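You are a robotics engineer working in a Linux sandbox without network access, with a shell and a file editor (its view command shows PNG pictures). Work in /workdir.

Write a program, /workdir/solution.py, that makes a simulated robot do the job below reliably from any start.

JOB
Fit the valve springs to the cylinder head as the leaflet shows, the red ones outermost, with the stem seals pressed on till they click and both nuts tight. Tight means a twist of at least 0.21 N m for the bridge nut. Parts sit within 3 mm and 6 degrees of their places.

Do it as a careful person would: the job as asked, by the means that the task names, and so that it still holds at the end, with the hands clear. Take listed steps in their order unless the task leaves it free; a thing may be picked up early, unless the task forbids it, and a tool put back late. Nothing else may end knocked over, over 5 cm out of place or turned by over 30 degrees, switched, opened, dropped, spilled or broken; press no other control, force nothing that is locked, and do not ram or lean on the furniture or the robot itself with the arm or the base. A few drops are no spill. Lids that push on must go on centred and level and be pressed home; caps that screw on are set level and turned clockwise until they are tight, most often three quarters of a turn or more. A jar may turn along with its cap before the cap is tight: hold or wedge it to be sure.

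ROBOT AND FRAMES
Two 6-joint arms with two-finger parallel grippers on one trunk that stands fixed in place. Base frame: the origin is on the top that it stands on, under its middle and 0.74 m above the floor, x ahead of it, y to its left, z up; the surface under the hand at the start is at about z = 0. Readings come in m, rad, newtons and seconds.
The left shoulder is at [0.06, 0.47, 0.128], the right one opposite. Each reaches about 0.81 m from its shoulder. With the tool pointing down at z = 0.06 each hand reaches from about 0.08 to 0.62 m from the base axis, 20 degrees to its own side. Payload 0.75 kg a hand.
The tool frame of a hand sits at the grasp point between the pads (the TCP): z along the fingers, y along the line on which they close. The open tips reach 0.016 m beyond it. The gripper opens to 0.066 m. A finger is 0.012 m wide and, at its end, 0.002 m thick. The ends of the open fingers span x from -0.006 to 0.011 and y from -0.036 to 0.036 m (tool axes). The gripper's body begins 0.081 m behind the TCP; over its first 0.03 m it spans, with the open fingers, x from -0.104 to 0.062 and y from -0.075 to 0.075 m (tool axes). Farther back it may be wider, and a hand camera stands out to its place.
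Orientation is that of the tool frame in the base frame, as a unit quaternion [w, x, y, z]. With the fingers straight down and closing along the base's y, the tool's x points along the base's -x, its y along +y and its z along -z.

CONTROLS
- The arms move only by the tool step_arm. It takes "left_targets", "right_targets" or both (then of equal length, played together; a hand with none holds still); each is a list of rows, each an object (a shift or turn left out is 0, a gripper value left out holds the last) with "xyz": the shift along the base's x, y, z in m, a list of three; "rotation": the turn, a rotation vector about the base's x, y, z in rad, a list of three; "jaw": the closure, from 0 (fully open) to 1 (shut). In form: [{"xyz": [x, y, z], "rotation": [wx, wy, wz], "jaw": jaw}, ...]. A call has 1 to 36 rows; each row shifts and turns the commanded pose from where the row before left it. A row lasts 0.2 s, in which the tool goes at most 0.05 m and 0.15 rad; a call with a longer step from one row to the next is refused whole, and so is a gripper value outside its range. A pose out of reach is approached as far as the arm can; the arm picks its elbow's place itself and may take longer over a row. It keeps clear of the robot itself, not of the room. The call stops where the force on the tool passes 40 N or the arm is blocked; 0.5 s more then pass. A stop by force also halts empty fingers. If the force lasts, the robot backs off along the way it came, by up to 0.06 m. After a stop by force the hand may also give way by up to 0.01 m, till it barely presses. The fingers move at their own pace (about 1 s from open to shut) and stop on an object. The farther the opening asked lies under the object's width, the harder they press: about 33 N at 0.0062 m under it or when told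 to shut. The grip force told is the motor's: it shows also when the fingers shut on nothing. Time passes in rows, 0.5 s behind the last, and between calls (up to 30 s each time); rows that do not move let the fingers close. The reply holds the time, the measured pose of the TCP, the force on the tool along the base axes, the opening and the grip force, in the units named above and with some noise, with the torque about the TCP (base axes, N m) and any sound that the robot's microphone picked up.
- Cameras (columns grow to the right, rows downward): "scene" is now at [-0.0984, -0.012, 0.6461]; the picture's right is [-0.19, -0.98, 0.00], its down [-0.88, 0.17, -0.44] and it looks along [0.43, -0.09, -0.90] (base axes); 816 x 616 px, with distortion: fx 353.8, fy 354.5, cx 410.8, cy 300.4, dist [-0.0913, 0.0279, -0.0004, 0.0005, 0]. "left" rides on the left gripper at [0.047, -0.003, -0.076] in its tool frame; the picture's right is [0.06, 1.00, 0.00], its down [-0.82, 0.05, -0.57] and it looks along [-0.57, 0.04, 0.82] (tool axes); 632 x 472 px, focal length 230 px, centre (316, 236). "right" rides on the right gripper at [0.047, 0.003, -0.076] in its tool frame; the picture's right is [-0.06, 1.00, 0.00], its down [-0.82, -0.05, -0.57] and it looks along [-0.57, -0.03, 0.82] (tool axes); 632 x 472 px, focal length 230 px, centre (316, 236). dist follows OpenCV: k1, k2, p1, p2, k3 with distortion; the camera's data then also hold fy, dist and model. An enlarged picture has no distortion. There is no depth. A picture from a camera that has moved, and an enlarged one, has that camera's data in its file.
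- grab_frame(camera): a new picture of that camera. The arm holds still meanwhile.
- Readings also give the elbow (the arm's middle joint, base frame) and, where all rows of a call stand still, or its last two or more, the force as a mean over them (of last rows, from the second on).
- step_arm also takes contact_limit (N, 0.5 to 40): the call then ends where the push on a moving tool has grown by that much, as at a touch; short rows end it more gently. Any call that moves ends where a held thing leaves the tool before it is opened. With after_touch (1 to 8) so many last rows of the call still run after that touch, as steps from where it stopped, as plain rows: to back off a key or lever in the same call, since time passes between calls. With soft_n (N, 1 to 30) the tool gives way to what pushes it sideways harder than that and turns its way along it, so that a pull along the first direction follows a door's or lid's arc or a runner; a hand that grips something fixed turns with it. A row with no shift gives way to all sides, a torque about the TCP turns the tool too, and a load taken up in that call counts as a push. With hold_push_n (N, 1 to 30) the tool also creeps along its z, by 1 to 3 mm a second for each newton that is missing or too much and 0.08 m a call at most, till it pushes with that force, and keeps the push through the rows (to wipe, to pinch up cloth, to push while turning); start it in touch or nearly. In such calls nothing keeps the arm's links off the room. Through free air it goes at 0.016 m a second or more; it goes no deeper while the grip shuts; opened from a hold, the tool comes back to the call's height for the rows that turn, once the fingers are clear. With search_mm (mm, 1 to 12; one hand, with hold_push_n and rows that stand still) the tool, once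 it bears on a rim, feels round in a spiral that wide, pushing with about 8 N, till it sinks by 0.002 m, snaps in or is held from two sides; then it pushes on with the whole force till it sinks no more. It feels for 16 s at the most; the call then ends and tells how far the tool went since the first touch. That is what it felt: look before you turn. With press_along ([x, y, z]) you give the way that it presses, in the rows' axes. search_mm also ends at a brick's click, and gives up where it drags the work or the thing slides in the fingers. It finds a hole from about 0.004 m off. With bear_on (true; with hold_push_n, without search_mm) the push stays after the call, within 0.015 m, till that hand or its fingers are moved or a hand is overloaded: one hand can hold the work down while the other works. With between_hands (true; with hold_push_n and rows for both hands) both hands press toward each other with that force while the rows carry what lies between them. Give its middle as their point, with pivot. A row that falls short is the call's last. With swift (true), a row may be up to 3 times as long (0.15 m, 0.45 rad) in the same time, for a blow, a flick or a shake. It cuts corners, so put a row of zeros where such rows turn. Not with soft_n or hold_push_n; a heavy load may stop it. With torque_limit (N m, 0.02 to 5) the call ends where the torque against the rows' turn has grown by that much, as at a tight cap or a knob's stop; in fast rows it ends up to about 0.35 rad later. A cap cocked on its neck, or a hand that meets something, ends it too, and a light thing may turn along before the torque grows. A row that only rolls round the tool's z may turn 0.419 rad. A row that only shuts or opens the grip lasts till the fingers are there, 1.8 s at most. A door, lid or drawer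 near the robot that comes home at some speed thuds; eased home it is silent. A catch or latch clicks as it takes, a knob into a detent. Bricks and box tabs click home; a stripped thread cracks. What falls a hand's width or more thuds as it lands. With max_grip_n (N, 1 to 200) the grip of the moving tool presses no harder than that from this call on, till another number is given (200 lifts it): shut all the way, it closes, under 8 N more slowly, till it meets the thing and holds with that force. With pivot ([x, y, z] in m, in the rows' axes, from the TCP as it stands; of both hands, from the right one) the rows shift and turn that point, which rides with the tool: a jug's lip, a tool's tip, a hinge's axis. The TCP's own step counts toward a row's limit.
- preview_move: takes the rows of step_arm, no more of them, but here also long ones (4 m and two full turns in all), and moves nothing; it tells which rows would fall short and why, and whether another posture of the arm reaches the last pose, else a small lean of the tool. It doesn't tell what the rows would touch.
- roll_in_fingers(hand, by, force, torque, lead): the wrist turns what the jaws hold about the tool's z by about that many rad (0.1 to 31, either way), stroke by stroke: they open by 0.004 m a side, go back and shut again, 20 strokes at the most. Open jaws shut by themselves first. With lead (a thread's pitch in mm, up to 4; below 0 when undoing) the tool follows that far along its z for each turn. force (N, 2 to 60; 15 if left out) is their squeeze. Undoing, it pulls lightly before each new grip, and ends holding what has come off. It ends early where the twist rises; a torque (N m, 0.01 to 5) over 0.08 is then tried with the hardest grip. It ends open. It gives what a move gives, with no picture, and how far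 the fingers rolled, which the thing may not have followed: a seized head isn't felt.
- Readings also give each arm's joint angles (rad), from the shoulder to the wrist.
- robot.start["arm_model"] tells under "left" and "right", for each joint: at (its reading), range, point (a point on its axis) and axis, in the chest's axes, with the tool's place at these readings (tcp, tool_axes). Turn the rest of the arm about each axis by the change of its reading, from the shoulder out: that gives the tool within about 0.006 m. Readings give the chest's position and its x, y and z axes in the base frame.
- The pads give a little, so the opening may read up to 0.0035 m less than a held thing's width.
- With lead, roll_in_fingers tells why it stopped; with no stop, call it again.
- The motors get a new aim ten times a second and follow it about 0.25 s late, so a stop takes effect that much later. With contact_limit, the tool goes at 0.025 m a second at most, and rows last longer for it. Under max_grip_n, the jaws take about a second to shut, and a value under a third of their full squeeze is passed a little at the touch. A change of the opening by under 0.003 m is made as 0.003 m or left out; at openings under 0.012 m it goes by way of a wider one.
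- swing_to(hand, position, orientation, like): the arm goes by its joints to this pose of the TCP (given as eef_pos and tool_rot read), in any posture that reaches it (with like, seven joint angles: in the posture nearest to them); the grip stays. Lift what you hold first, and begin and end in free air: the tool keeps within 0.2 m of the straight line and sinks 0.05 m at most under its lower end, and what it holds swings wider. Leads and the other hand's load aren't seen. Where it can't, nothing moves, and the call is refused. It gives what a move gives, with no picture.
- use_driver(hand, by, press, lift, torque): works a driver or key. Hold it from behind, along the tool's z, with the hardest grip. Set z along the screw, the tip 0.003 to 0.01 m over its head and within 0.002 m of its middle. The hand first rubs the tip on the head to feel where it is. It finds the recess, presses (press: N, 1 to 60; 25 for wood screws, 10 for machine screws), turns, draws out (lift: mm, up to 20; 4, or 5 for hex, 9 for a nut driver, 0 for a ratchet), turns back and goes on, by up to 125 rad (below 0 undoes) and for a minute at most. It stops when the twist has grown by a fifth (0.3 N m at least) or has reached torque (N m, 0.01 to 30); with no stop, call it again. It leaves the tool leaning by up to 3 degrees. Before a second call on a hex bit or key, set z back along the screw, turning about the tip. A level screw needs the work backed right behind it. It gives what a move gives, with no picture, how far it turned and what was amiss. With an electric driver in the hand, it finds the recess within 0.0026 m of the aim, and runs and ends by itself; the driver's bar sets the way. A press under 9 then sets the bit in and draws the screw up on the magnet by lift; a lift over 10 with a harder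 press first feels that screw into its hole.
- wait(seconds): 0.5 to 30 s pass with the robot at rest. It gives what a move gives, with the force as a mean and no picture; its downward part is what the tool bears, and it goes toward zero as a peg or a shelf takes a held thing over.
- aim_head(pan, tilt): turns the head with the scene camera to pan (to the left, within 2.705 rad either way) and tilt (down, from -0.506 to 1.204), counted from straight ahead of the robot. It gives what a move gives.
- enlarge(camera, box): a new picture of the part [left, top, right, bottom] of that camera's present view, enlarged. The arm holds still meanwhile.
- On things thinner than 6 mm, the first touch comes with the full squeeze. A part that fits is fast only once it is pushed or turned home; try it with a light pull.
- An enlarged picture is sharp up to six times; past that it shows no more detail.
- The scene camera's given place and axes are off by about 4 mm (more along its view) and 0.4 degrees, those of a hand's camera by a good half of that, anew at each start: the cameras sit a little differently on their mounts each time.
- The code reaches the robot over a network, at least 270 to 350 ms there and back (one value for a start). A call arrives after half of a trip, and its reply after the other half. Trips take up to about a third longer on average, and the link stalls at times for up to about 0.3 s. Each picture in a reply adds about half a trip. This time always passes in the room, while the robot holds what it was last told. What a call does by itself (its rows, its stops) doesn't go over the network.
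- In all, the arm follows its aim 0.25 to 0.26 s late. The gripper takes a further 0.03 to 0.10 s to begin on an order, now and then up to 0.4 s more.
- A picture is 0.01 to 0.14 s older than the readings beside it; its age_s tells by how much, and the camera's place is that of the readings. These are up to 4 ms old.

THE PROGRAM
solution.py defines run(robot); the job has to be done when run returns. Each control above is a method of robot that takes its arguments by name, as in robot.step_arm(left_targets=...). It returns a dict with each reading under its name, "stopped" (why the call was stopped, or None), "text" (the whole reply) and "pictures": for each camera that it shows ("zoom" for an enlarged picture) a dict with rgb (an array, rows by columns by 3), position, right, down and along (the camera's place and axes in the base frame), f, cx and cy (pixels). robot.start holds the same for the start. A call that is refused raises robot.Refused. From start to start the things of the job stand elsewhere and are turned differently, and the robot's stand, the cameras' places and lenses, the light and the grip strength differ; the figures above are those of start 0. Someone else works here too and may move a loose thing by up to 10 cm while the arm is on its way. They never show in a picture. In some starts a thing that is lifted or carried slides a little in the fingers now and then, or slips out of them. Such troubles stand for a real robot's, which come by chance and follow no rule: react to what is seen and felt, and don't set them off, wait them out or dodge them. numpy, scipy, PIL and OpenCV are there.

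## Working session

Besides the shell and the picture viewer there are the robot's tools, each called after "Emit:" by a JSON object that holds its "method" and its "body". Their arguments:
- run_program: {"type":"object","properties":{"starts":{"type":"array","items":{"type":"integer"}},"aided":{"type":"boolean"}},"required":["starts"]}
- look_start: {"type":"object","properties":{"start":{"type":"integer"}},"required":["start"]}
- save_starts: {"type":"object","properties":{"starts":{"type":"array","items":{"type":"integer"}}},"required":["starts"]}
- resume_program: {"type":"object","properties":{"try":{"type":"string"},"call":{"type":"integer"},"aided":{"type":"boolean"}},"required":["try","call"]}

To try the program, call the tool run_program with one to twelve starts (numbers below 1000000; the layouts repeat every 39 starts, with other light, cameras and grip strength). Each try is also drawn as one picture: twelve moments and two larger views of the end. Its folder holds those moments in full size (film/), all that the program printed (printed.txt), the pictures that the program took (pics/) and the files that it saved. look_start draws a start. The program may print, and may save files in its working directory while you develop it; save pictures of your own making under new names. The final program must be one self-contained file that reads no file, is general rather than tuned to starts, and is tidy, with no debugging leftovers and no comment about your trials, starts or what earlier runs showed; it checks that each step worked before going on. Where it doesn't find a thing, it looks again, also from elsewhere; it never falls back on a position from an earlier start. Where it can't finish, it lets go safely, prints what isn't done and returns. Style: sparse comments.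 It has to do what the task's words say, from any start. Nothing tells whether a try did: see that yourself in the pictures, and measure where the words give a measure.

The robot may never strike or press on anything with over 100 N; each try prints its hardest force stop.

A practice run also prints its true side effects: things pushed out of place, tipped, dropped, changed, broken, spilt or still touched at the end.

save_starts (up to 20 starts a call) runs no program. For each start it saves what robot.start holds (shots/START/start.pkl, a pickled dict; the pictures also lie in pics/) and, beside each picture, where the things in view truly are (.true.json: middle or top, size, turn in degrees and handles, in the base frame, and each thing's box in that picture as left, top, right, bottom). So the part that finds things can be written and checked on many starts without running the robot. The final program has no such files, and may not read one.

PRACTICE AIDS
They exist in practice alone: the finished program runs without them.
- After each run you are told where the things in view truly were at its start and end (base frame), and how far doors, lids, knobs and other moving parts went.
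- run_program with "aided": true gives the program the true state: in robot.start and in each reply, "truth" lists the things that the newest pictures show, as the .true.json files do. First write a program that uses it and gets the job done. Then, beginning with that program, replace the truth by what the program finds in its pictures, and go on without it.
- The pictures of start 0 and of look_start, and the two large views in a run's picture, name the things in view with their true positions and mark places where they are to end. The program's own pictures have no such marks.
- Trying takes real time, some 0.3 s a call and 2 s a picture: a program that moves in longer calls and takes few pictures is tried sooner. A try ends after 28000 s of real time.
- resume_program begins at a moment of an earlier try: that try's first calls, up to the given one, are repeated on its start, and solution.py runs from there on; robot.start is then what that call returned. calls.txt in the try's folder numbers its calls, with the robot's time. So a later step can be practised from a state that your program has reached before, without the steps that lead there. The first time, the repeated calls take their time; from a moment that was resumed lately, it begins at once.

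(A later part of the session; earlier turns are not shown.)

Emit:
{"method": "run_program", "body": {"starts": [117,118,119,120,121,122,123,124]}}

```text
start 117: the program ran to its end; ended at 1538 s after 864 calls; force stops 0; side effects: none; picture: runs/030_start117/film.png
truly, at the start (base frame, m): red valve spring middle [0.353, 0.301, 0.034], turned 160.0 degrees; spring retainer middle [0.306, -0.347, 0.019], turned -149.0 degrees; blue valve spring middle [0.293, 0.257, 0.034], turned 153.0 degrees; spring retainer middle [0.225, -0.33, 0.008], turned 178.0 degrees; blue valve spring middle [0.394, 0.26, 0.013], turned 91.0 degrees; spring retainer middle [0.221, -0.436, 0.005], turned -91.0 degrees; red valve spring middle [0.308, 0.2, 0.034], turned -101.0 degrees; spring retainer middle [0.434, -0.358, 0.005], turned -41.0 degrees; spring bridge middle [0.37, -0.315, 0.019], turned -90.0 degrees; stem seal middle [0.227, 0.151, 0.007], turned 96.0 degrees; stem seal middle [0.28, 0.343, 0.021], turned 0.0 degrees; stem seal middle [0.312, 0.411, 0.007], turned -84.0 degrees; stem seal middle [0.196, 0.216, 0.007], turned 39.0 degrees; bridge nut middle [0.24, -0.189, 0.022], turned -25.0 degrees; bridge nut middle [0.197, -0.387, 0.008], turned 21.0 degrees; spring board middle [0.293, 0.282, 0.01], turned -101.0 degrees
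truly, at the end (base frame, m): red valve spring middle [0.275, 0.075, 0.092], turned 133.0 degrees; spring retainer middle [0.275, 0.074, 0.112], turned -132.0 degrees; blue valve spring middle [0.275, -0.025, 0.092], turned 133.0 degrees; spring retainer middle [0.276, -0.025, 0.112], turned -94.0 degrees; blue valve spring middle [0.275, 0.025, 0.092], turned 41.0 degrees; spring retainer middle [0.276, -0.075, 0.112], turned -17.0 degrees; red valve spring middle [0.276, -0.075, 0.092], turned -125.0 degrees; spring retainer middle [0.276, 0.025, 0.112], turned 16.0 degrees; spring bridge middle [0.275, 0.0, 0.122], turned -90.0 degrees; bridge nut middle [0.275, 0.113, 0.135], turned -20.0 degrees; bridge nut middle [0.275, -0.113, 0.134], turned -38.0 degrees; retainer board middle [0.315, -0.315, 0.011], turned -90.0 degrees; spring board middle [0.293, 0.282, 0.01], turned -101.0 degrees
All parts are fitted and both nuts are tight.

start 118: the program ran to its end; ended at 529 s after 303 calls; force stops 0; side effects: none; picture: runs/030_start118/film.png
truly, at the start (base frame, m): red valve spring middle [0.426, 0.19, 0.013], turned -90.0 degrees; spring retainer middle [0.478, -0.315, 0.005], turned 137.0 degrees; blue valve spring middle [0.356, 0.182, 0.034], turned -107.0 degrees; spring retainer middle [0.367, -0.219, 0.008], turned -65.0 degrees; blue valve spring middle [0.289, 0.195, 0.034], turned 176.0 degrees; spring retainer middle [0.29, -0.316, 0.019], turned 171.0 degrees; red valve spring middle [0.344, 0.134, 0.034], turned 1.0 degrees; spring retainer middle [0.302, -0.472, 0.019], turned -23.0 degrees; spring bridge middle [0.424, -0.335, 0.019], turned -90.0 degrees; stem seal middle [0.405, 0.145, 0.007], turned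 -50.0 degrees; stem seal middle [0.33, 0.268, 0.021], turned 100.0 degrees; stem seal middle [0.269, 0.311, 0.007], turned 12.0 degrees; stem seal middle [0.307, 0.101, 0.007], turned -104.0 degrees; bridge nut middle [0.253, -0.504, 0.008], turned -18.0 degrees; bridge nut middle [0.363, -0.441, 0.022], turned 130.0 degrees; spring board middle [0.335, 0.236, 0.01], turned -91.0 degrees
truly, at the end (base frame, m): red valve spring middle [0.426, 0.19, 0.013], turned -90.0 degrees; spring retainer middle [0.478, -0.315, 0.005], turned 137.0 degrees; blue valve spring middle [0.356, 0.185, 0.034], turned -108.0 degrees; spring retainer middle [0.367, -0.219, 0.008], turned -65.0 degrees; blue valve spring middle [0.289, 0.198, 0.034], turned 176.0 degrees; spring retainer middle [0.29, -0.316, 0.019], turned 171.0 degrees; red valve spring middle [0.343, 0.136, 0.034], turned 0.0 degrees; spring retainer middle [0.302, -0.472, 0.019], turned -23.0 degrees; spring bridge middle [0.424, -0.335, 0.019], turned -90.0 degrees; stem seal middle [0.325, -0.025, 0.085], turned -97.0 degrees; stem seal middle [0.325, -0.125, 0.085], turned 115.0 degrees; stem seal middle [0.325, -0.075, 0.085], turned -53.0 degrees; stem seal middle [0.305, 0.099, 0.007], turned -101.0 degrees; bridge nut middle [0.253, -0.504, 0.008], turned -18.0 degrees; bridge nut middle [0.363, -0.441, 0.022], turned 130.0 degrees; retainer board middle [0.365, -0.365, 0.011], turned -90.0 degrees
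Stopped: there is no room to grip a seal.
Not done: 1 x seal not fitted, 2 x red spring not fitted, 2 x blue spring not fitted, 4 x retainer not fitted, 1 x bridge not fitted, 2 x nut not fitted, 1 x seal not heard to click, 2 x nut not tight.

start 119: the program ran to its end; ended at 1418 s after 747 calls; force stops 0; side effects: none; picture: runs/030_start119/film.png
truly, at the start (base frame, m): red valve spring middle [0.427, 0.183, 0.013], turned -97.0 degrees; spring retainer middle [0.357, -0.329, 0.019], turned -130.0 degrees; blue valve spring middle [0.265, 0.2, 0.02], turned -66.0 degrees; spring retainer middle [0.273, -0.29, 0.008], turned 62.0 degrees; blue valve spring middle [0.287, 0.372, 0.013], turned 174.0 degrees; spring retainer middle [0.372, -0.391, 0.019], turned -163.0 degrees; red valve spring middle [0.296, 0.107, 0.019], turned -126.0 degrees; spring retainer middle [0.301, -0.359, 0.019], turned -159.0 degrees; spring bridge middle [0.451, -0.493, 0.015], turned -98.0 degrees; stem seal middle [0.337, 0.275, 0.021], turned 45.0 degrees; stem seal middle [0.335, 0.179, 0.021], turned -153.0 degrees; stem seal middle [0.348, 0.312, 0.021], turned 147.0 degrees; stem seal middle [0.376, 0.126, 0.007], turned 9.0 degrees; bridge nut middle [0.483, -0.296, 0.008], turned -83.0 degrees; bridge nut middle [0.274, -0.46, 0.014], turned -116.0 degrees; spring board middle [0.34, 0.24, 0.01], turned -90.0 degrees
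truly, at the end (base frame, m): red valve spring middle [0.325, 0.025, 0.092], turned 159.0 degrees; spring retainer middle [0.325, 0.025, 0.112], turned -97.0 degrees; blue valve spring middle [0.325, -0.075, 0.092], turned -110.0 degrees; spring retainer middle [0.324, -0.125, 0.112], turned 104.0 degrees; blue valve spring middle [0.325, -0.025, 0.092], turned -16.0 degrees; spring retainer middle [0.325, -0.074, 0.112], turned -105.0 degrees; red valve spring middle [0.325, -0.125, 0.092], turned -59.0 degrees; spring retainer middle [0.325, -0.025, 0.112], turned -131.0 degrees; spring bridge middle [0.325, -0.051, 0.122], turned -90.0 degrees; bridge nut middle [0.325, -0.163, 0.134], turned -116.0 degrees; bridge nut middle [0.325, 0.063, 0.134], turned 33.0 degrees; retainer board middle [0.363, -0.365, 0.011], turned -90.0 degrees; spring board middle [0.34, 0.24, 0.01], turned -90.0 degrees
All parts are fitted and both nuts are tight.

start 120: the program ran to its end; ended at 1500 s after 776 calls; force stops 0; side effects: none; picture: runs/030_start120/film.png
truly, at the start (base frame, m): red valve spring middle [0.318, 0.171, 0.02], turned -116.0 degrees; spring retainer middle [0.226, -0.248, 0.008], turned 123.0 degrees; blue valve spring middle [0.397, 0.292, 0.013], turned 91.0 degrees; spring retainer middle [0.417, -0.17, 0.005], turned -18.0 degrees; blue valve spring middle [0.32, 0.264, 0.034], turned -90.0 degrees; spring retainer middle [0.316, -0.239, 0.019], turned 107.0 degrees; red valve spring middle [0.243, 0.155, 0.019], turned -9.0 degrees; spring retainer middle [0.258, -0.438, 0.019], turned 143.0 degrees; spring bridge middle [0.411, -0.369, 0.015], turned -78.0 degrees; stem seal middle [0.347, 0.374, 0.021],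 turned 14.0 degrees; stem seal middle [0.217, 0.41, 0.007], turned 112.0 degrees; stem seal middle [0.223, 0.266, 0.007], turned 96.0 degrees; stem seal middle [0.267, 0.296, 0.021], turned 63.0 degrees; bridge nut middle [0.207, -0.456, 0.008], turned -95.0 degrees; bridge nut middle [0.326, -0.371, 0.022], turned 12.0 degrees; spring board middle [0.29, 0.29, 0.01], turned -90.0 degrees
truly, at the end (base frame, m): red valve spring middle [0.275, -0.075, 0.092], turned -125.0 degrees; spring retainer middle [0.276, -0.076, 0.112], turned -167.0 degrees; blue valve spring middle [0.275, 0.025, 0.092], turned -156.0 degrees; blue valve spring middle [0.275, -0.025, 0.092], turned -117.0 degrees; spring retainer middle [0.276, 0.075, 0.112], turned 138.0 degrees; red valve spring middle [0.275, 0.075, 0.092], turned 69.0 degrees; spring retainer middle [0.275, 0.024, 0.112], turned -156.0 degrees; spring bridge middle [0.275, -0.001, 0.122], turned -90.0 degrees; bridge nut middle [0.275, 0.113, 0.134], turned 165.0 degrees; bridge nut middle [0.275, -0.113, 0.134], turned -28.0 degrees; retainer board middle [0.315, -0.315, 0.011], turned -90.0 degrees; spring board middle [0.29, 0.29, 0.01], turned -90.0 degrees
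All parts are fitted and both nuts are tight.

start 121: the program ran to its end; ended at 1548 s after 816 calls; force stops 0; side effects: none; picture: runs/030_start121/film.png
truly, at the start (base frame, m): red valve spring middle [0.381, 0.366, 0.034], turned -87.0 degrees; spring retainer middle [0.469, -0.178, 0.005], turned -6.0 degrees; blue valve spring middle [0.357, 0.205, 0.019], turned 126.0 degrees; spring retainer middle [0.29, -0.364, 0.019], turned -91.0 degrees; blue valve spring middle [0.354, 0.294, 0.034], turned 27.0 degrees; spring retainer middle [0.328, -0.41, 0.008], turned 144.0 degrees; red valve spring middle [0.406, 0.215, 0.013], turned 173.0 degrees; spring retainer middle [0.452, -0.13, 0.011], turned -97.0 degrees; spring bridge middle [0.479, -0.354, 0.016], turned -4.0 degrees; stem seal middle [0.27, 0.342, 0.007], turned -13.0 degrees; stem seal middle [0.28, 0.452, 0.007], turned 42.0 degrees; stem seal middle [0.314, 0.271, 0.021], turned -56.0 degrees; stem seal middle [0.398, 0.411, 0.021], turned -155.0 degrees; bridge nut middle [0.249, -0.385, 0.008], turned 2.0 degrees; bridge nut middle [0.366, -0.274, 0.022], turned -109.0 degrees; twin head middle [0.325, 0.05, 0.071], turned -90.0 degrees
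truly, at the end (base frame, m): red valve spring middle [0.325, -0.026, 0.092], turned -140.0 degrees; spring retainer middle [0.325, 0.075, 0.112], turned 25.0 degrees; blue valve spring middle [0.325, 0.075, 0.092], turned -144.0 degrees; spring retainer middle [0.325, 0.125, 0.112], turned -129.0 degrees; blue valve spring middle [0.325, 0.025, 0.092], turned -8.0 degrees; spring retainer middle [0.324, 0.025, 0.112], turned -75.0 degrees; red valve spring middle [0.325, 0.125, 0.092], turned 92.0 degrees; spring retainer middle [0.326, -0.026, 0.112], turned -150.0 degrees; spring bridge middle [0.325, 0.049, 0.122], turned 90.0 degrees; bridge nut middle [0.325, 0.163, 0.134], turned 105.0 degrees; bridge nut middle [0.325, -0.063, 0.134], turned -110.0 degrees; spring board middle [0.353, 0.339, 0.01], turned -87.0 degrees; retainer board middle [0.365, -0.265, 0.011], turned -90.0 degrees
All parts are fitted and both nuts are tight.

start 122: the program ran to its end; ended at 1476 s after 789 calls; force stops 0; side effects: none; picture: runs/030_start122/film.png
truly, at the start (base frame, m): red valve spring middle [0.342, 0.273, 0.034], turned 158.0 degrees; spring retainer middle [0.431, -0.261, 0.005], turned 152.0 degrees; blue valve spring middle [0.3, 0.34, 0.034], turned -73.0 degrees; spring retainer middle [0.38, -0.263, 0.019], turned -51.0 degrees; blue valve spring middle [0.191, 0.253, 0.013], turned -83.0 degrees; spring retainer middle [0.22, -0.341, 0.005], turned -10.0 degrees; red valve spring middle [0.332, 0.137, 0.034], turned -47.0 degrees; spring retainer middle [0.428, -0.334, 0.005], turned -154.0 degrees; spring bridge middle [0.425, -0.453, 0.016], turned -172.0 degrees; stem seal middle [0.264, 0.238, 0.021], turned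 178.0 degrees; stem seal middle [0.36, 0.189, 0.007], turned -158.0 degrees; stem seal middle [0.354, 0.359, 0.007], turned -156.0 degrees; stem seal middle [0.209, 0.334, 0.007], turned 165.0 degrees; bridge nut middle [0.331, -0.295, 0.022], turned -85.0 degrees; bridge nut middle [0.223, -0.402, 0.01], turned -108.0 degrees; twin head middle [0.275, -0.05, 0.071], turned -90.0 degrees
truly, at the end (base frame, m): red valve spring middle [0.275, 0.026, 0.092], turned 121.0 degrees; blue valve spring middle [0.275, -0.076, 0.092], turned -109.0 degrees; spring retainer middle [0.274, -0.126, 0.112], turned 76.0 degrees; blue valve spring middle [0.275, -0.026, 0.092], turned 104.0 degrees; spring retainer middle [0.275, 0.026, 0.112], turned 57.0 degrees; red valve spring middle [0.274, -0.125, 0.092], turned -45.0 degrees; spring retainer middle [0.276, -0.076, 0.112], turned -108.0 degrees; spring bridge middle [0.275, -0.051, 0.122], turned -90.0 degrees; bridge nut middle [0.275, -0.163, 0.134], turned -129.0 degrees; bridge nut middle [0.275, 0.063, 0.134], turned -162.0 degrees; retainer board middle [0.315, -0.365, 0.011], turned -90.0 degrees; spring board middle [0.29, 0.24, 0.01], turned -90.0 degrees
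All parts are fitted and both nuts are tight.

start 123: the program ran to its end; ended at 1377 s after 748 calls; force stops 0; side effects: none; picture: runs/030_start123/film.png
truly, at the start (base frame, m): red valve spring middle [0.346, 0.12, 0.02], turned 9.0 degrees; spring retainer middle [0.325, -0.34, 0.019], turned 176.0 degrees; blue valve spring middle [0.185, 0.142, 0.013], turned 104.0 degrees; spring retainer middle [0.278, -0.267, 0.019], turned 121.0 degrees; blue valve spring middle [0.313, 0.185, 0.034], turned -11.0 degrees; spring retainer middle [0.264, -0.508, 0.009], turned -134.0 degrees; red valve spring middle [0.192, 0.276, 0.013], turned 93.0 degrees; spring retainer middle [0.23, -0.362, 0.005], turned -47.0 degrees; spring bridge middle [0.415, -0.373, 0.017], turned 84.0 degrees; stem seal middle [0.354, 0.357, 0.007], turned 53.0 degrees; stem seal middle [0.257, 0.201, 0.021], turned 135.0 degrees; stem seal middle [0.359, 0.29, 0.007], turned 114.0 degrees; stem seal middle [0.34, 0.241, 0.021], turned 162.0 degrees; bridge nut middle [0.332, -0.288, 0.022], turned 153.0 degrees; bridge nut middle [0.203, -0.452, 0.008], turned -178.0 degrees; twin head middle [0.275, -0.05, 0.071], turned -90.0 degrees
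truly, at the end (base frame, m): red valve spring middle [0.275, -0.125, 0.092], turned 28.0 degrees; spring retainer middle [0.275, -0.074, 0.112], turned -154.0 degrees; blue valve spring middle [0.275, -0.026, 0.092], turned 89.0 degrees; spring retainer middle [0.276, 0.026, 0.112], turned 105.0 degrees; blue valve spring middle [0.275, -0.075, 0.092], turned -35.0 degrees; spring retainer middle [0.275, -0.124, 0.112], turned 21.0 degrees; red valve spring middle [0.275, 0.025, 0.092], turned 16.0 degrees; spring retainer middle [0.275, -0.025, 0.112], turned 17.0 degrees; spring bridge middle [0.275, -0.049, 0.122], turned 90.0 degrees; bridge nut middle [0.275, 0.063, 0.134], turned -152.0 degrees; bridge nut middle [0.275, -0.163, 0.134], turned -169.0 degrees; retainer board middle [0.326, -0.358, 0.011], turned -87.0 degrees; spring board middle [0.29, 0.24, 0.01], turned -90.0 degrees
All parts are fitted and both nuts are tight.

start 124: the program ran to its end; ended at 1433 s after 744 calls; force stops 0; side effects: none; picture: runs/030_start124/film.png
truly, at the start (base frame, m): red valve spring middle [0.427, 0.314, 0.013], turned 94.0 degrees; spring retainer middle [0.338, -0.351, 0.019], turned 78.0 degrees; blue valve spring middle [0.346, 0.377, 0.013], turned 5.0 degrees; spring retainer middle [0.359, -0.422, 0.019], turned -110.0 degrees; blue valve spring middle [0.406, 0.357, 0.02], turned 163.0 degrees; spring retainer middle [0.265, -0.308, 0.005], turned 20.0 degrees; red valve spring middle [0.386, 0.121, 0.02], turned -27.0 degrees; spring retainer middle [0.251, -0.504, 0.005], turned 120.0 degrees; spring bridge middle [0.416, -0.457, 0.019], turned -85.0 degrees; stem seal middle [0.353, 0.168, 0.021], turned 163.0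 degrees; stem seal middle [0.3, 0.191, 0.021], turned -10.0 degrees; stem seal middle [0.413, 0.163, 0.007], turned -152.0 degrees; stem seal middle [0.408, 0.188, 0.007], turned -86.0 degrees; bridge nut middle [0.481, -0.261, 0.008], turned -18.0 degrees; bridge nut middle [0.287, -0.38, 0.022], turned -112.0 degrees; twin head middle [0.325, -0.05, 0.071], turned -90.0 degrees
truly, at the end (base frame, m): red valve spring middle [0.325, 0.025, 0.092], turned 102.0 degrees; spring retainer middle [0.325, -0.025, 0.112], turned 107.0 degrees; blue valve spring middle [0.325, -0.025, 0.092], turned 163.0 degrees; blue valve spring middle [0.325, -0.075, 0.092], turned 145.0 degrees; spring retainer middle [0.325, 0.024, 0.112], turned 62.0 degrees; red valve spring middle [0.325, -0.125, 0.092], turned -24.0 degrees; spring retainer middle [0.325, -0.125, 0.112], turned -170.0 degrees; spring bridge middle [0.325, -0.05, 0.122], turned 90.0 degrees; bridge nut middle [0.325, -0.163, 0.134], turned -52.0 degrees; bridge nut middle [0.325, 0.063, 0.134], turned 1.0 degrees; retainer board middle [0.365, -0.365, 0.011], turned -90.0 degrees; spring board middle [0.34, 0.24, 0.01], turned -90.0 degrees
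All parts are fitted and both nuts are tight.
```

View /workdir/runs/030_start118/film.png

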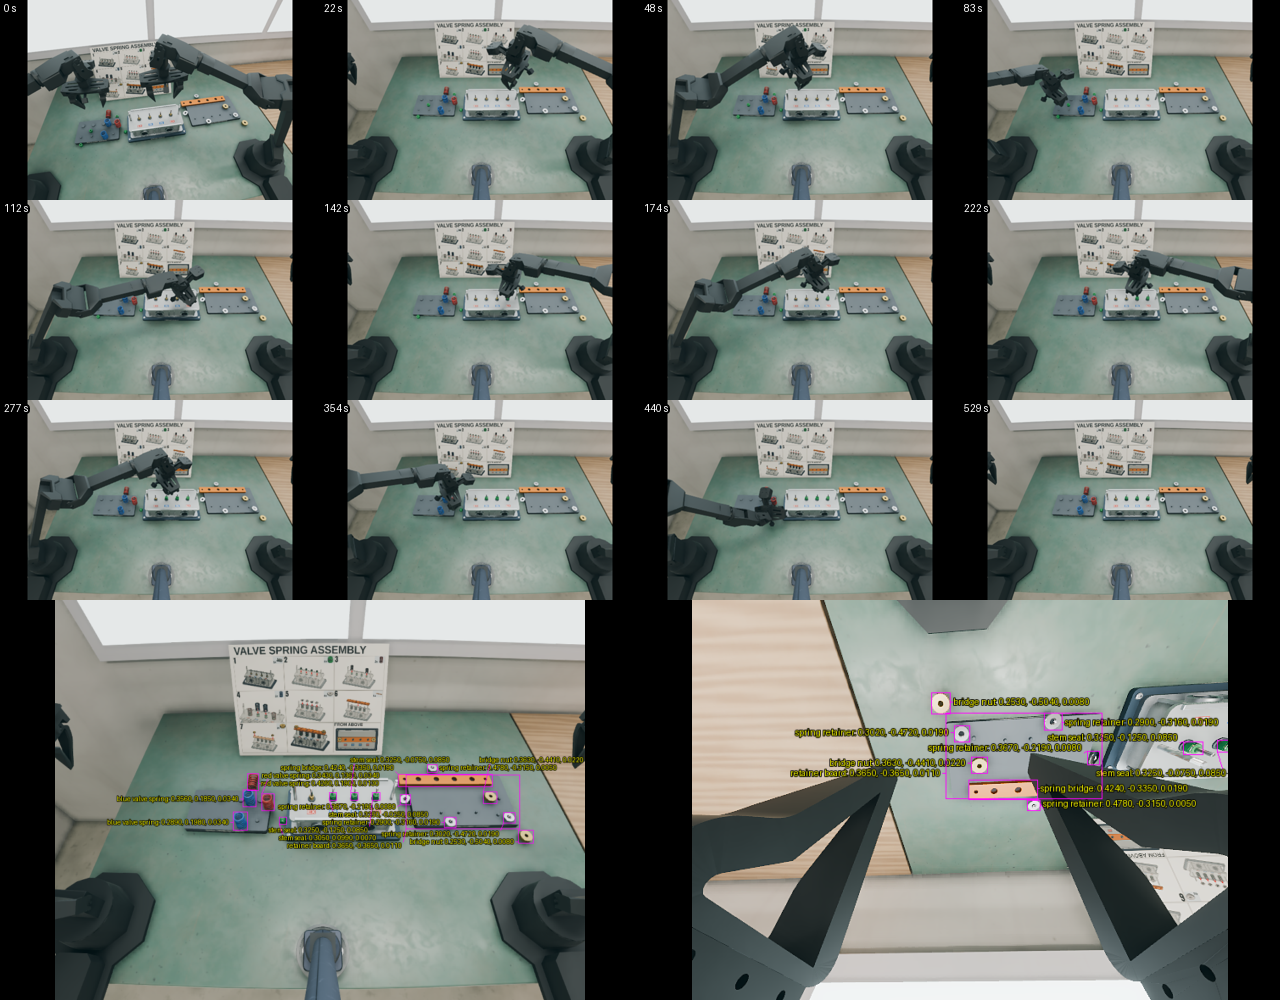

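```bash
cd /workdir; tail -45 runs/030_start118/calls.txt | cut -c1-170; ls runs/030_start118/pics | tail -30; cat src/f_plan.py
```

```text
259 462.9 s enlarge
260 463.3 s enlarge
261 469.6 s step_arm
262 473.9 s step_arm
263 474.3 s grab_frame
264 474.8 s enlarge
265 477.1 s step_arm
266 478.9 s step_arm
267 479.9 s step_arm
268 481.1 s step_arm
269 482.6 s step_arm
270 482.9 s grab_frame
271 483.4 s enlarge
272 486.0 s step_arm
273 487.8 s step_arm
274 488.8 s step_arm
275 489.8 s step_arm
276 491.3 s step_arm
277 491.6 s grab_frame
278 492.1 s enlarge
279 494.8 s step_arm
280 496.6 s step_arm
281 498.1 s step_arm
282 499.3 s step_arm
283 500.8 s step_arm
284 501.1 s grab_frame
285 501.6 s enlarge
286 504.1 s step_arm
287 505.9 s step_arm
288 507.1 s step_arm
289 508.2 s step_arm
290 509.8 s step_arm
291 510.0 s grab_frame
292 510.6 s enlarge
293 512.8 s step_arm
294 514.6 s step_arm
295 515.8 s step_arm
296 516.8 s step_arm
297 518.3 s step_arm
298 518.6 s grab_frame
299 519.1 s enlarge
300 521.3 s step_arm
301 523.1 s step_arm
302 524.1 s step_arm
303 528.5 s step_arm
296_zoom.json
296_zoom.png
297_zoom.json
297_zoom.png
298_zoom.json
298_zoom.png
301_left.json
301_left.png
302_zoom.json
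302_zoom.png
309_left.json
309_left.png
310_zoom.json
310_zoom.png
316_left.json
316_left.png
317_zoom.json
317_zoom.png
323_left.json
323_left.png
324_zoom.json
324_zoom.png
331_left.json
331_left.png
332_zoom.json
332_zoom.png
338_left.json
338_left.png
339_zoom.json
339_zoom.png


# ---------------------------------------------------------------- choosing grips and places

REGRASP = 3.0
SPINS = frame(about(UP, np.arange(0, 360, 15) * DEG))
OVER = frame(about(EX, np.pi))


def reaches(arm, point):
    return norm((point - SHOULDER[arm.side])[:2]) < 0.54


def held_at(rot, point, across, back):
    """The pose in the tool of a part turned so, whose given point lies that far back from the tips (mm)."""
    return frame(rot, np.array([across * MM, 0, TIP - back * MM]) - rot @ point)


def centred(kind, held):
    """The pose in the tool that the closing jaws give a part."""
    axis = held[:3, 0 if kind is BRIDGE else 2]
    square = axis * (EY if abs(axis[1]) > 0.7 else 1 - EY)
    return frame(shortest_turn(axis, square) @ held[:3, :3], held[:3, 3] * (1 - EY))


def padded(points):
    """The share of these points of the tool that lie well on the pads."""
    x, back = points[:, 0] / MM, (TIP - points[:, 2]) / MM
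    inside = np.min([back, 22 - back, x + 1.5 + 0.36 * back, 8.5 + 0.19 * back - x], axis=0)
    return (inside / 1.5).clip(0, 1).mean()


@cache
def grips(kind):
    """Ways to hold a part: its poses in the tool, the jaws' widths and what speaks against each."""
    found = []
    if kind is BRIDGE:
        for lean, along, back in itertools.product(range(-30, 31, 10), (-20, -10, 0, 10, 20), (0, 1.5, 3)):
            rot = DOWN @ about(EY, lean * DEG) @ about(UP, np.pi / 2)
            found.append((held_at(rot, EY * along * MM, 3.5, back), 34 * MM, abs(along) / 40 + (3 - back) / 4))
    else:
        low, high = kind.band
        line = np.linspace(low, high, 40)[:, None] * UP
        middles = [(low + high) / 2] + [end for end in (low + 7 * MM, high - 7 * MM) if kind.either_way]
        leans = np.arange(-180, 180, 7.5)
        for lean, z, across, back in itertools.product(leans, middles, (1, 3.5, 6), (1, 2.5, 4, 6, 8.5)):
            pose = held_at(DOWN @ about(EY, lean * DEG), UP * z, across, back)
            touch = padded(carry(pose, line)) * (high - low)
            if touch > 1.4 * MM:
                flaw = 1.5 * (1 - min(touch / min(high - low, 9 * MM), 1)) ** 2 + 0.1 / back
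                found.append((pose, 2 * kind.radius, flaw + abs(across - 3.5) / 15))
        for side, across, back in itertools.product((-1, 1), (1, 3.5, 6), (-3, 0, 3)):
            pose = held_at(about(EX, side * np.pi / 2), 0 * UP, across, back)
            found.append((pose, 2 * kind.top, 1 - back / 10 + abs(across - 3.5) / 15))
    return tuple(np.array(column) for column in zip(*found))


def likenesses(kind):
    """The turns that leave a part looking the same."""
    spins = SPINS[::12] if kind is BRIDGE else SPINS
    return np.r_[spins, spins @ OVER] if kind.either_way else spins


def trouble(arm, tools, width, solids, rise=0.015):
    """What speaks against each of these poses of the tool: lean, posture, failures, little room, a blocked view."""
    lean = np.arccos((-tools[:, 2, 2]).clip(-1, 1))
    cost = np.where(lean < 57 * DEG, (lean / (60 * DEG)) ** 2, np.inf)
    ok = np.isfinite(cost)
    if arm and ok.any():
        cost[ok] += np.maximum(arm.strain(tools[ok]), arm.strain(shifted(tools[ok], UP * rise)))
        for failed in arm.shunned:
            alike = abs(tools[:, :3, 1] @ failed[:3, 1]) * (tools[:, :3, 2] @ failed[:3, 2])
            cost += (9 * alike - 7.2).clip(0) * (norm(tools[:, :3, 3] - failed[:3, 3]) < 0.03)
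    for measure, wanted, least in ((lambda poses: clearance([], poses, fingers(width, (0,))), 2, -0.8),
                                   (lambda poses: clearance(solids, poses, fingers(width)), 3.5, -1.4),
                                   (lambda poses: body_clearance(solids, poses), 12, 2),
                                   (lambda poses: clearance(solids, poses, SIGHT).clip(4 * MM), 10, 0)):
        ok = np.isfinite(cost)
        if ok.any():
            room = measure(tools[ok]) / MM
            cost[ok] += np.where(room > least, 2 * (1 - room / wanted).clip(0) ** 2, np.inf)
    return cost


def best_turns(arm, parts, held, widths, solids, rise=0.015):
    """For each way of holding, the least trouble over these poses of the part, and that pose of the tool."""
    tools = parts[None] @ inv(held)[:, None]
    costs = np.zeros(tools.shape[:2])
    for width in set(widths):
        rows = widths == width
        costs[rows] = trouble(arm, tools[rows].reshape(-1, 4, 4), width + 5 * MM, solids, rise).reshape(-1, len(parts))
    if arm:
        ok = np.isfinite(costs)
        costs[ok] += 0.08 * abs(backward(arm.side, tools[ok])[:, 5]) ** 2
    return costs.min(1), tools[np.arange(len(tools)), costs.argmin(1)]


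def fitting(arm, kind, held, widths, seat, solids):
    """The trouble of fitting a part so held straight into its seat, and the tool's pose there."""
    return best_turns(arm, seat @ likenesses(kind), held, widths, solids, kind.entry - kind.seat + 8 * MM)


def resting(kind, tilt, yaws, spot):
    """Poses of a part that rests on the table with its axis at this angle from upright."""
    rot = about(EY, tilt * DEG)
    spins = SPINS if 0 < tilt < 180 else SPINS[:1]
    poses = frame(about(UP, yaws), np.r_[spot, -(kind.hull @ rot[2]).min()])[:, None] @ frame(rot) @ spins
    return poses.reshape(-1, 4, 4)


def squared(part):
    """The part's pose with its y level, so that some of its turns hold the jaws level."""
    if part.kind is BRIDGE:
        return part.pose
    axis = part.pose[:3, 2]
    tilt = angle(axis, UP)
    nearest = round(tilt / (np.pi / 2)) * np.pi / 2
    tilt = nearest if abs(tilt - nearest) < 6 * DEG else tilt
    return frame(about(UP, np.arctan2(axis[1], axis[0]) * (np.sin(tilt) > 0.01)) @ about(EY, tilt), part.middle)


def choose_grip(arm, part, seat, solids, reluctance):
    """The trouble, the tool's pose and the jaws' width of the grip that gets the part furthest."""
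    kind = part.kind
    held, widths, flaws = grips(kind)
    costs, tools = best_turns(arm, squared(part) @ likenesses(kind), held, widths, solids)
    costs += flaws
    leans = np.round(held[:, [0, 2], 2] @ (1, 1j) + held[:, 1, 2] * 3, 2)
    groups = [np.flatnonzero(leans == lean) for lean in set(leans)]
    few = np.concatenate([rows[costs[rows].argsort()[:4]] for rows in groups])
    few = few[np.isfinite(costs[few])]
    if not len(few):
        return np.inf, None, None
    onward = [fitting(arm, kind, held[few], widths[few], seat, solids)[0]]
    for tilt, regrasps in kind.rests.items():
        rests = resting(kind, tilt, np.zeros(1), (0, 0))
        rests = np.r_[rests, rests @ OVER] if kind.either_way else rests
        onward.append(best_turns(None, rests, held[few], widths[few], [])[0] + REGRASP * regrasps + reluctance)
    total = costs[few] + np.min(onward, axis=0)
    best = few[total.argmin()]
    note("  grip", kind.name, "tilt %.0f" % (angle(part.pose[:3, 2], UP) / DEG), "lean %.0f" % (angle(tools[best, :3, 2], -UP) / DEG), held[best, :3, 3] * 1000, "cost %.1f" % costs[best], np.array(onward)[:, total.argmin()].round(1))  #dev
    return total.min(), tools[best], widths[best]


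def free_spots(kind, arms, solids):
    """Places on the table, well apart; first those with room and in easy reach of these arms."""
    spots = np.array(list(itertools.product(np.arange(7, 48) / 100, np.arange(-44, 45) / 100, [0.01])))
    room = np.min([solid.gap(spots) for solid in solids], axis=0) - kind.radius
    away = np.array([norm((spots - SHOULDER[arm.side])[:, :2]) for arm in arms])
    ease = np.minimum(room - kind.size + kind.radius, 0.06) - 0.3 * abs(away - 0.35).max(0)
    ease[(room < 0.015) | (away[0] > 0.6)] = -np.inf
    while np.isfinite(ease.max()):
        spot = spots[ease.argmax()]
        ease[norm(spots - spot) < 0.045] = -np.inf
        yield spot


def rest_at(arm, heir, spot, tilt, solids):
    """The trouble of setting the held part down there and of the heir's next grip, and the tool's pose."""
    held, kind, yaws = arm.held, arm.held.kind, np.arange(0, 360, 30) * DEG
    poses = resting(kind, tilt, yaws, spot[:2]).reshape(len(yaws), -1, 4, 4)
    if tilt < 90:
        tools = poses @ frame(DOWN, UP * TIP)
    else:
        leans = np.array([-1, 1]) * (tilt - 45) * DEG
        tools = poses[:, ::12, None] @ inv(np.array([held_at(DOWN @ about(EY, a), 0 * UP, 3.5, 0) for a in leans]))
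    later = trouble(heir, tools.reshape(-1, 4, 4), 2 * kind.radius + 0.01, solids).reshape(len(yaws), -1).min(1)
    tools = (np.concatenate([poses, poses @ OVER], 1) if kind.either_way else poses) @ inv(held.pose)
    tools = tools[np.arange(len(yaws)), tools[:, :, 2, 2].argmin(1)]
    costs = trouble(arm, tools, arm.width + 0.01, solids) + (later if tilt == 90 or kind is BRIDGE else later.min())
    costs += 0.08 * backward(arm.side, tools)[:, 5] ** 2
    costs[clearance(solids, shifted(tools @ held.pose, UP * 0.008), kind.hull) < 0.007] = np.inf
    return costs.min(), tools[costs.argmin()]


def choose_rest(arm, takers, solids):
    """The tool's pose that sets the held part down where the first of the takers to reach it gets it furthest.

    takers tells for each arm what speaks against it.
    """
    kind, options = arm.held.kind, [(np.inf, None)]
    for taker, detour in takers.items():
        spots = [spot for spot in free_spots(kind, (arm, taker), solids)
                 if next((other for other in takers if reaches(other, spot)), None) is taker]
        for (tilt, regrasps), (rank, spot) in itertools.product(kind.rests.items(), enumerate(spots[:30])):
            least = REGRASP * regrasps + detour + 0.02 * rank
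            if min(cost for cost, _ in options) > least:
                cost, tool = rest_at(arm, taker, spot, tilt, solids)
                options.append((cost + least, tool))
    cost, tool = min(options, key=lambda option: option[0])
    note("  rest cost %.1f" % cost, tool is not None and (Part(kind, tool @ arm.held.pose), "lean %.0f" % (angle(tool[:3, 2], -UP) / DEG)))  #dev
    return tool


def viewpoints(arm, part, solids):
    """Poses from which the hand's camera sees the part well, the best first."""
    poses = np.array([frame(rot, part.middle - rot @ (across, 0, back))
                      for back, across in ((0.06, -0.03), (0.085, -0.035), (0.09, 0.03), (0.12, -0.03), (0.17, 0))
                      for lean in ((0, 0, 0), (0, 0.4, 0), (0, -0.4, 0))
                      for rot in about(UP, np.arange(0, 360, 20) * DEG) @ turn(lean) @ DOWN])
    cost = arm.strain(poses) + 10 * norm(poses[:, :3, 3] - part.middle) + 4 * (1 + poses[:, 2, 2])
    cost += 0.15 * backward(arm.side, poses)[:, 5] ** 2
    cost[arm.room(solids, poses, OPEN) < 0.012] = np.inf
    poses, cost = poses[np.isfinite(cost)], cost[np.isfinite(cost)]
    if len(poses):
        cost += 4 * (hidden(part, (poses @ arm.mount)[:, :3, 3], solids) + arm.blind(poses, part.hull))
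    return poses[cost.argsort()]


def hidden(part, eyes, solids):
    """For each eye, the share of the part that the solids hide."""
    points = part.middle + 0.7 * (part.hull[::len(part.hull) // 12] - part.middle)
    rays = points[None, :, None] + unit(eyes[:, None] - points)[:, :, None] * np.linspace(0.006, 0.11, 22)[:, None]
    near = [solid for solid in solids if solid.gap(part.middle) < 0.12]
    return (gap_to(near, rays).min(-1) < 0).mean(1)
```

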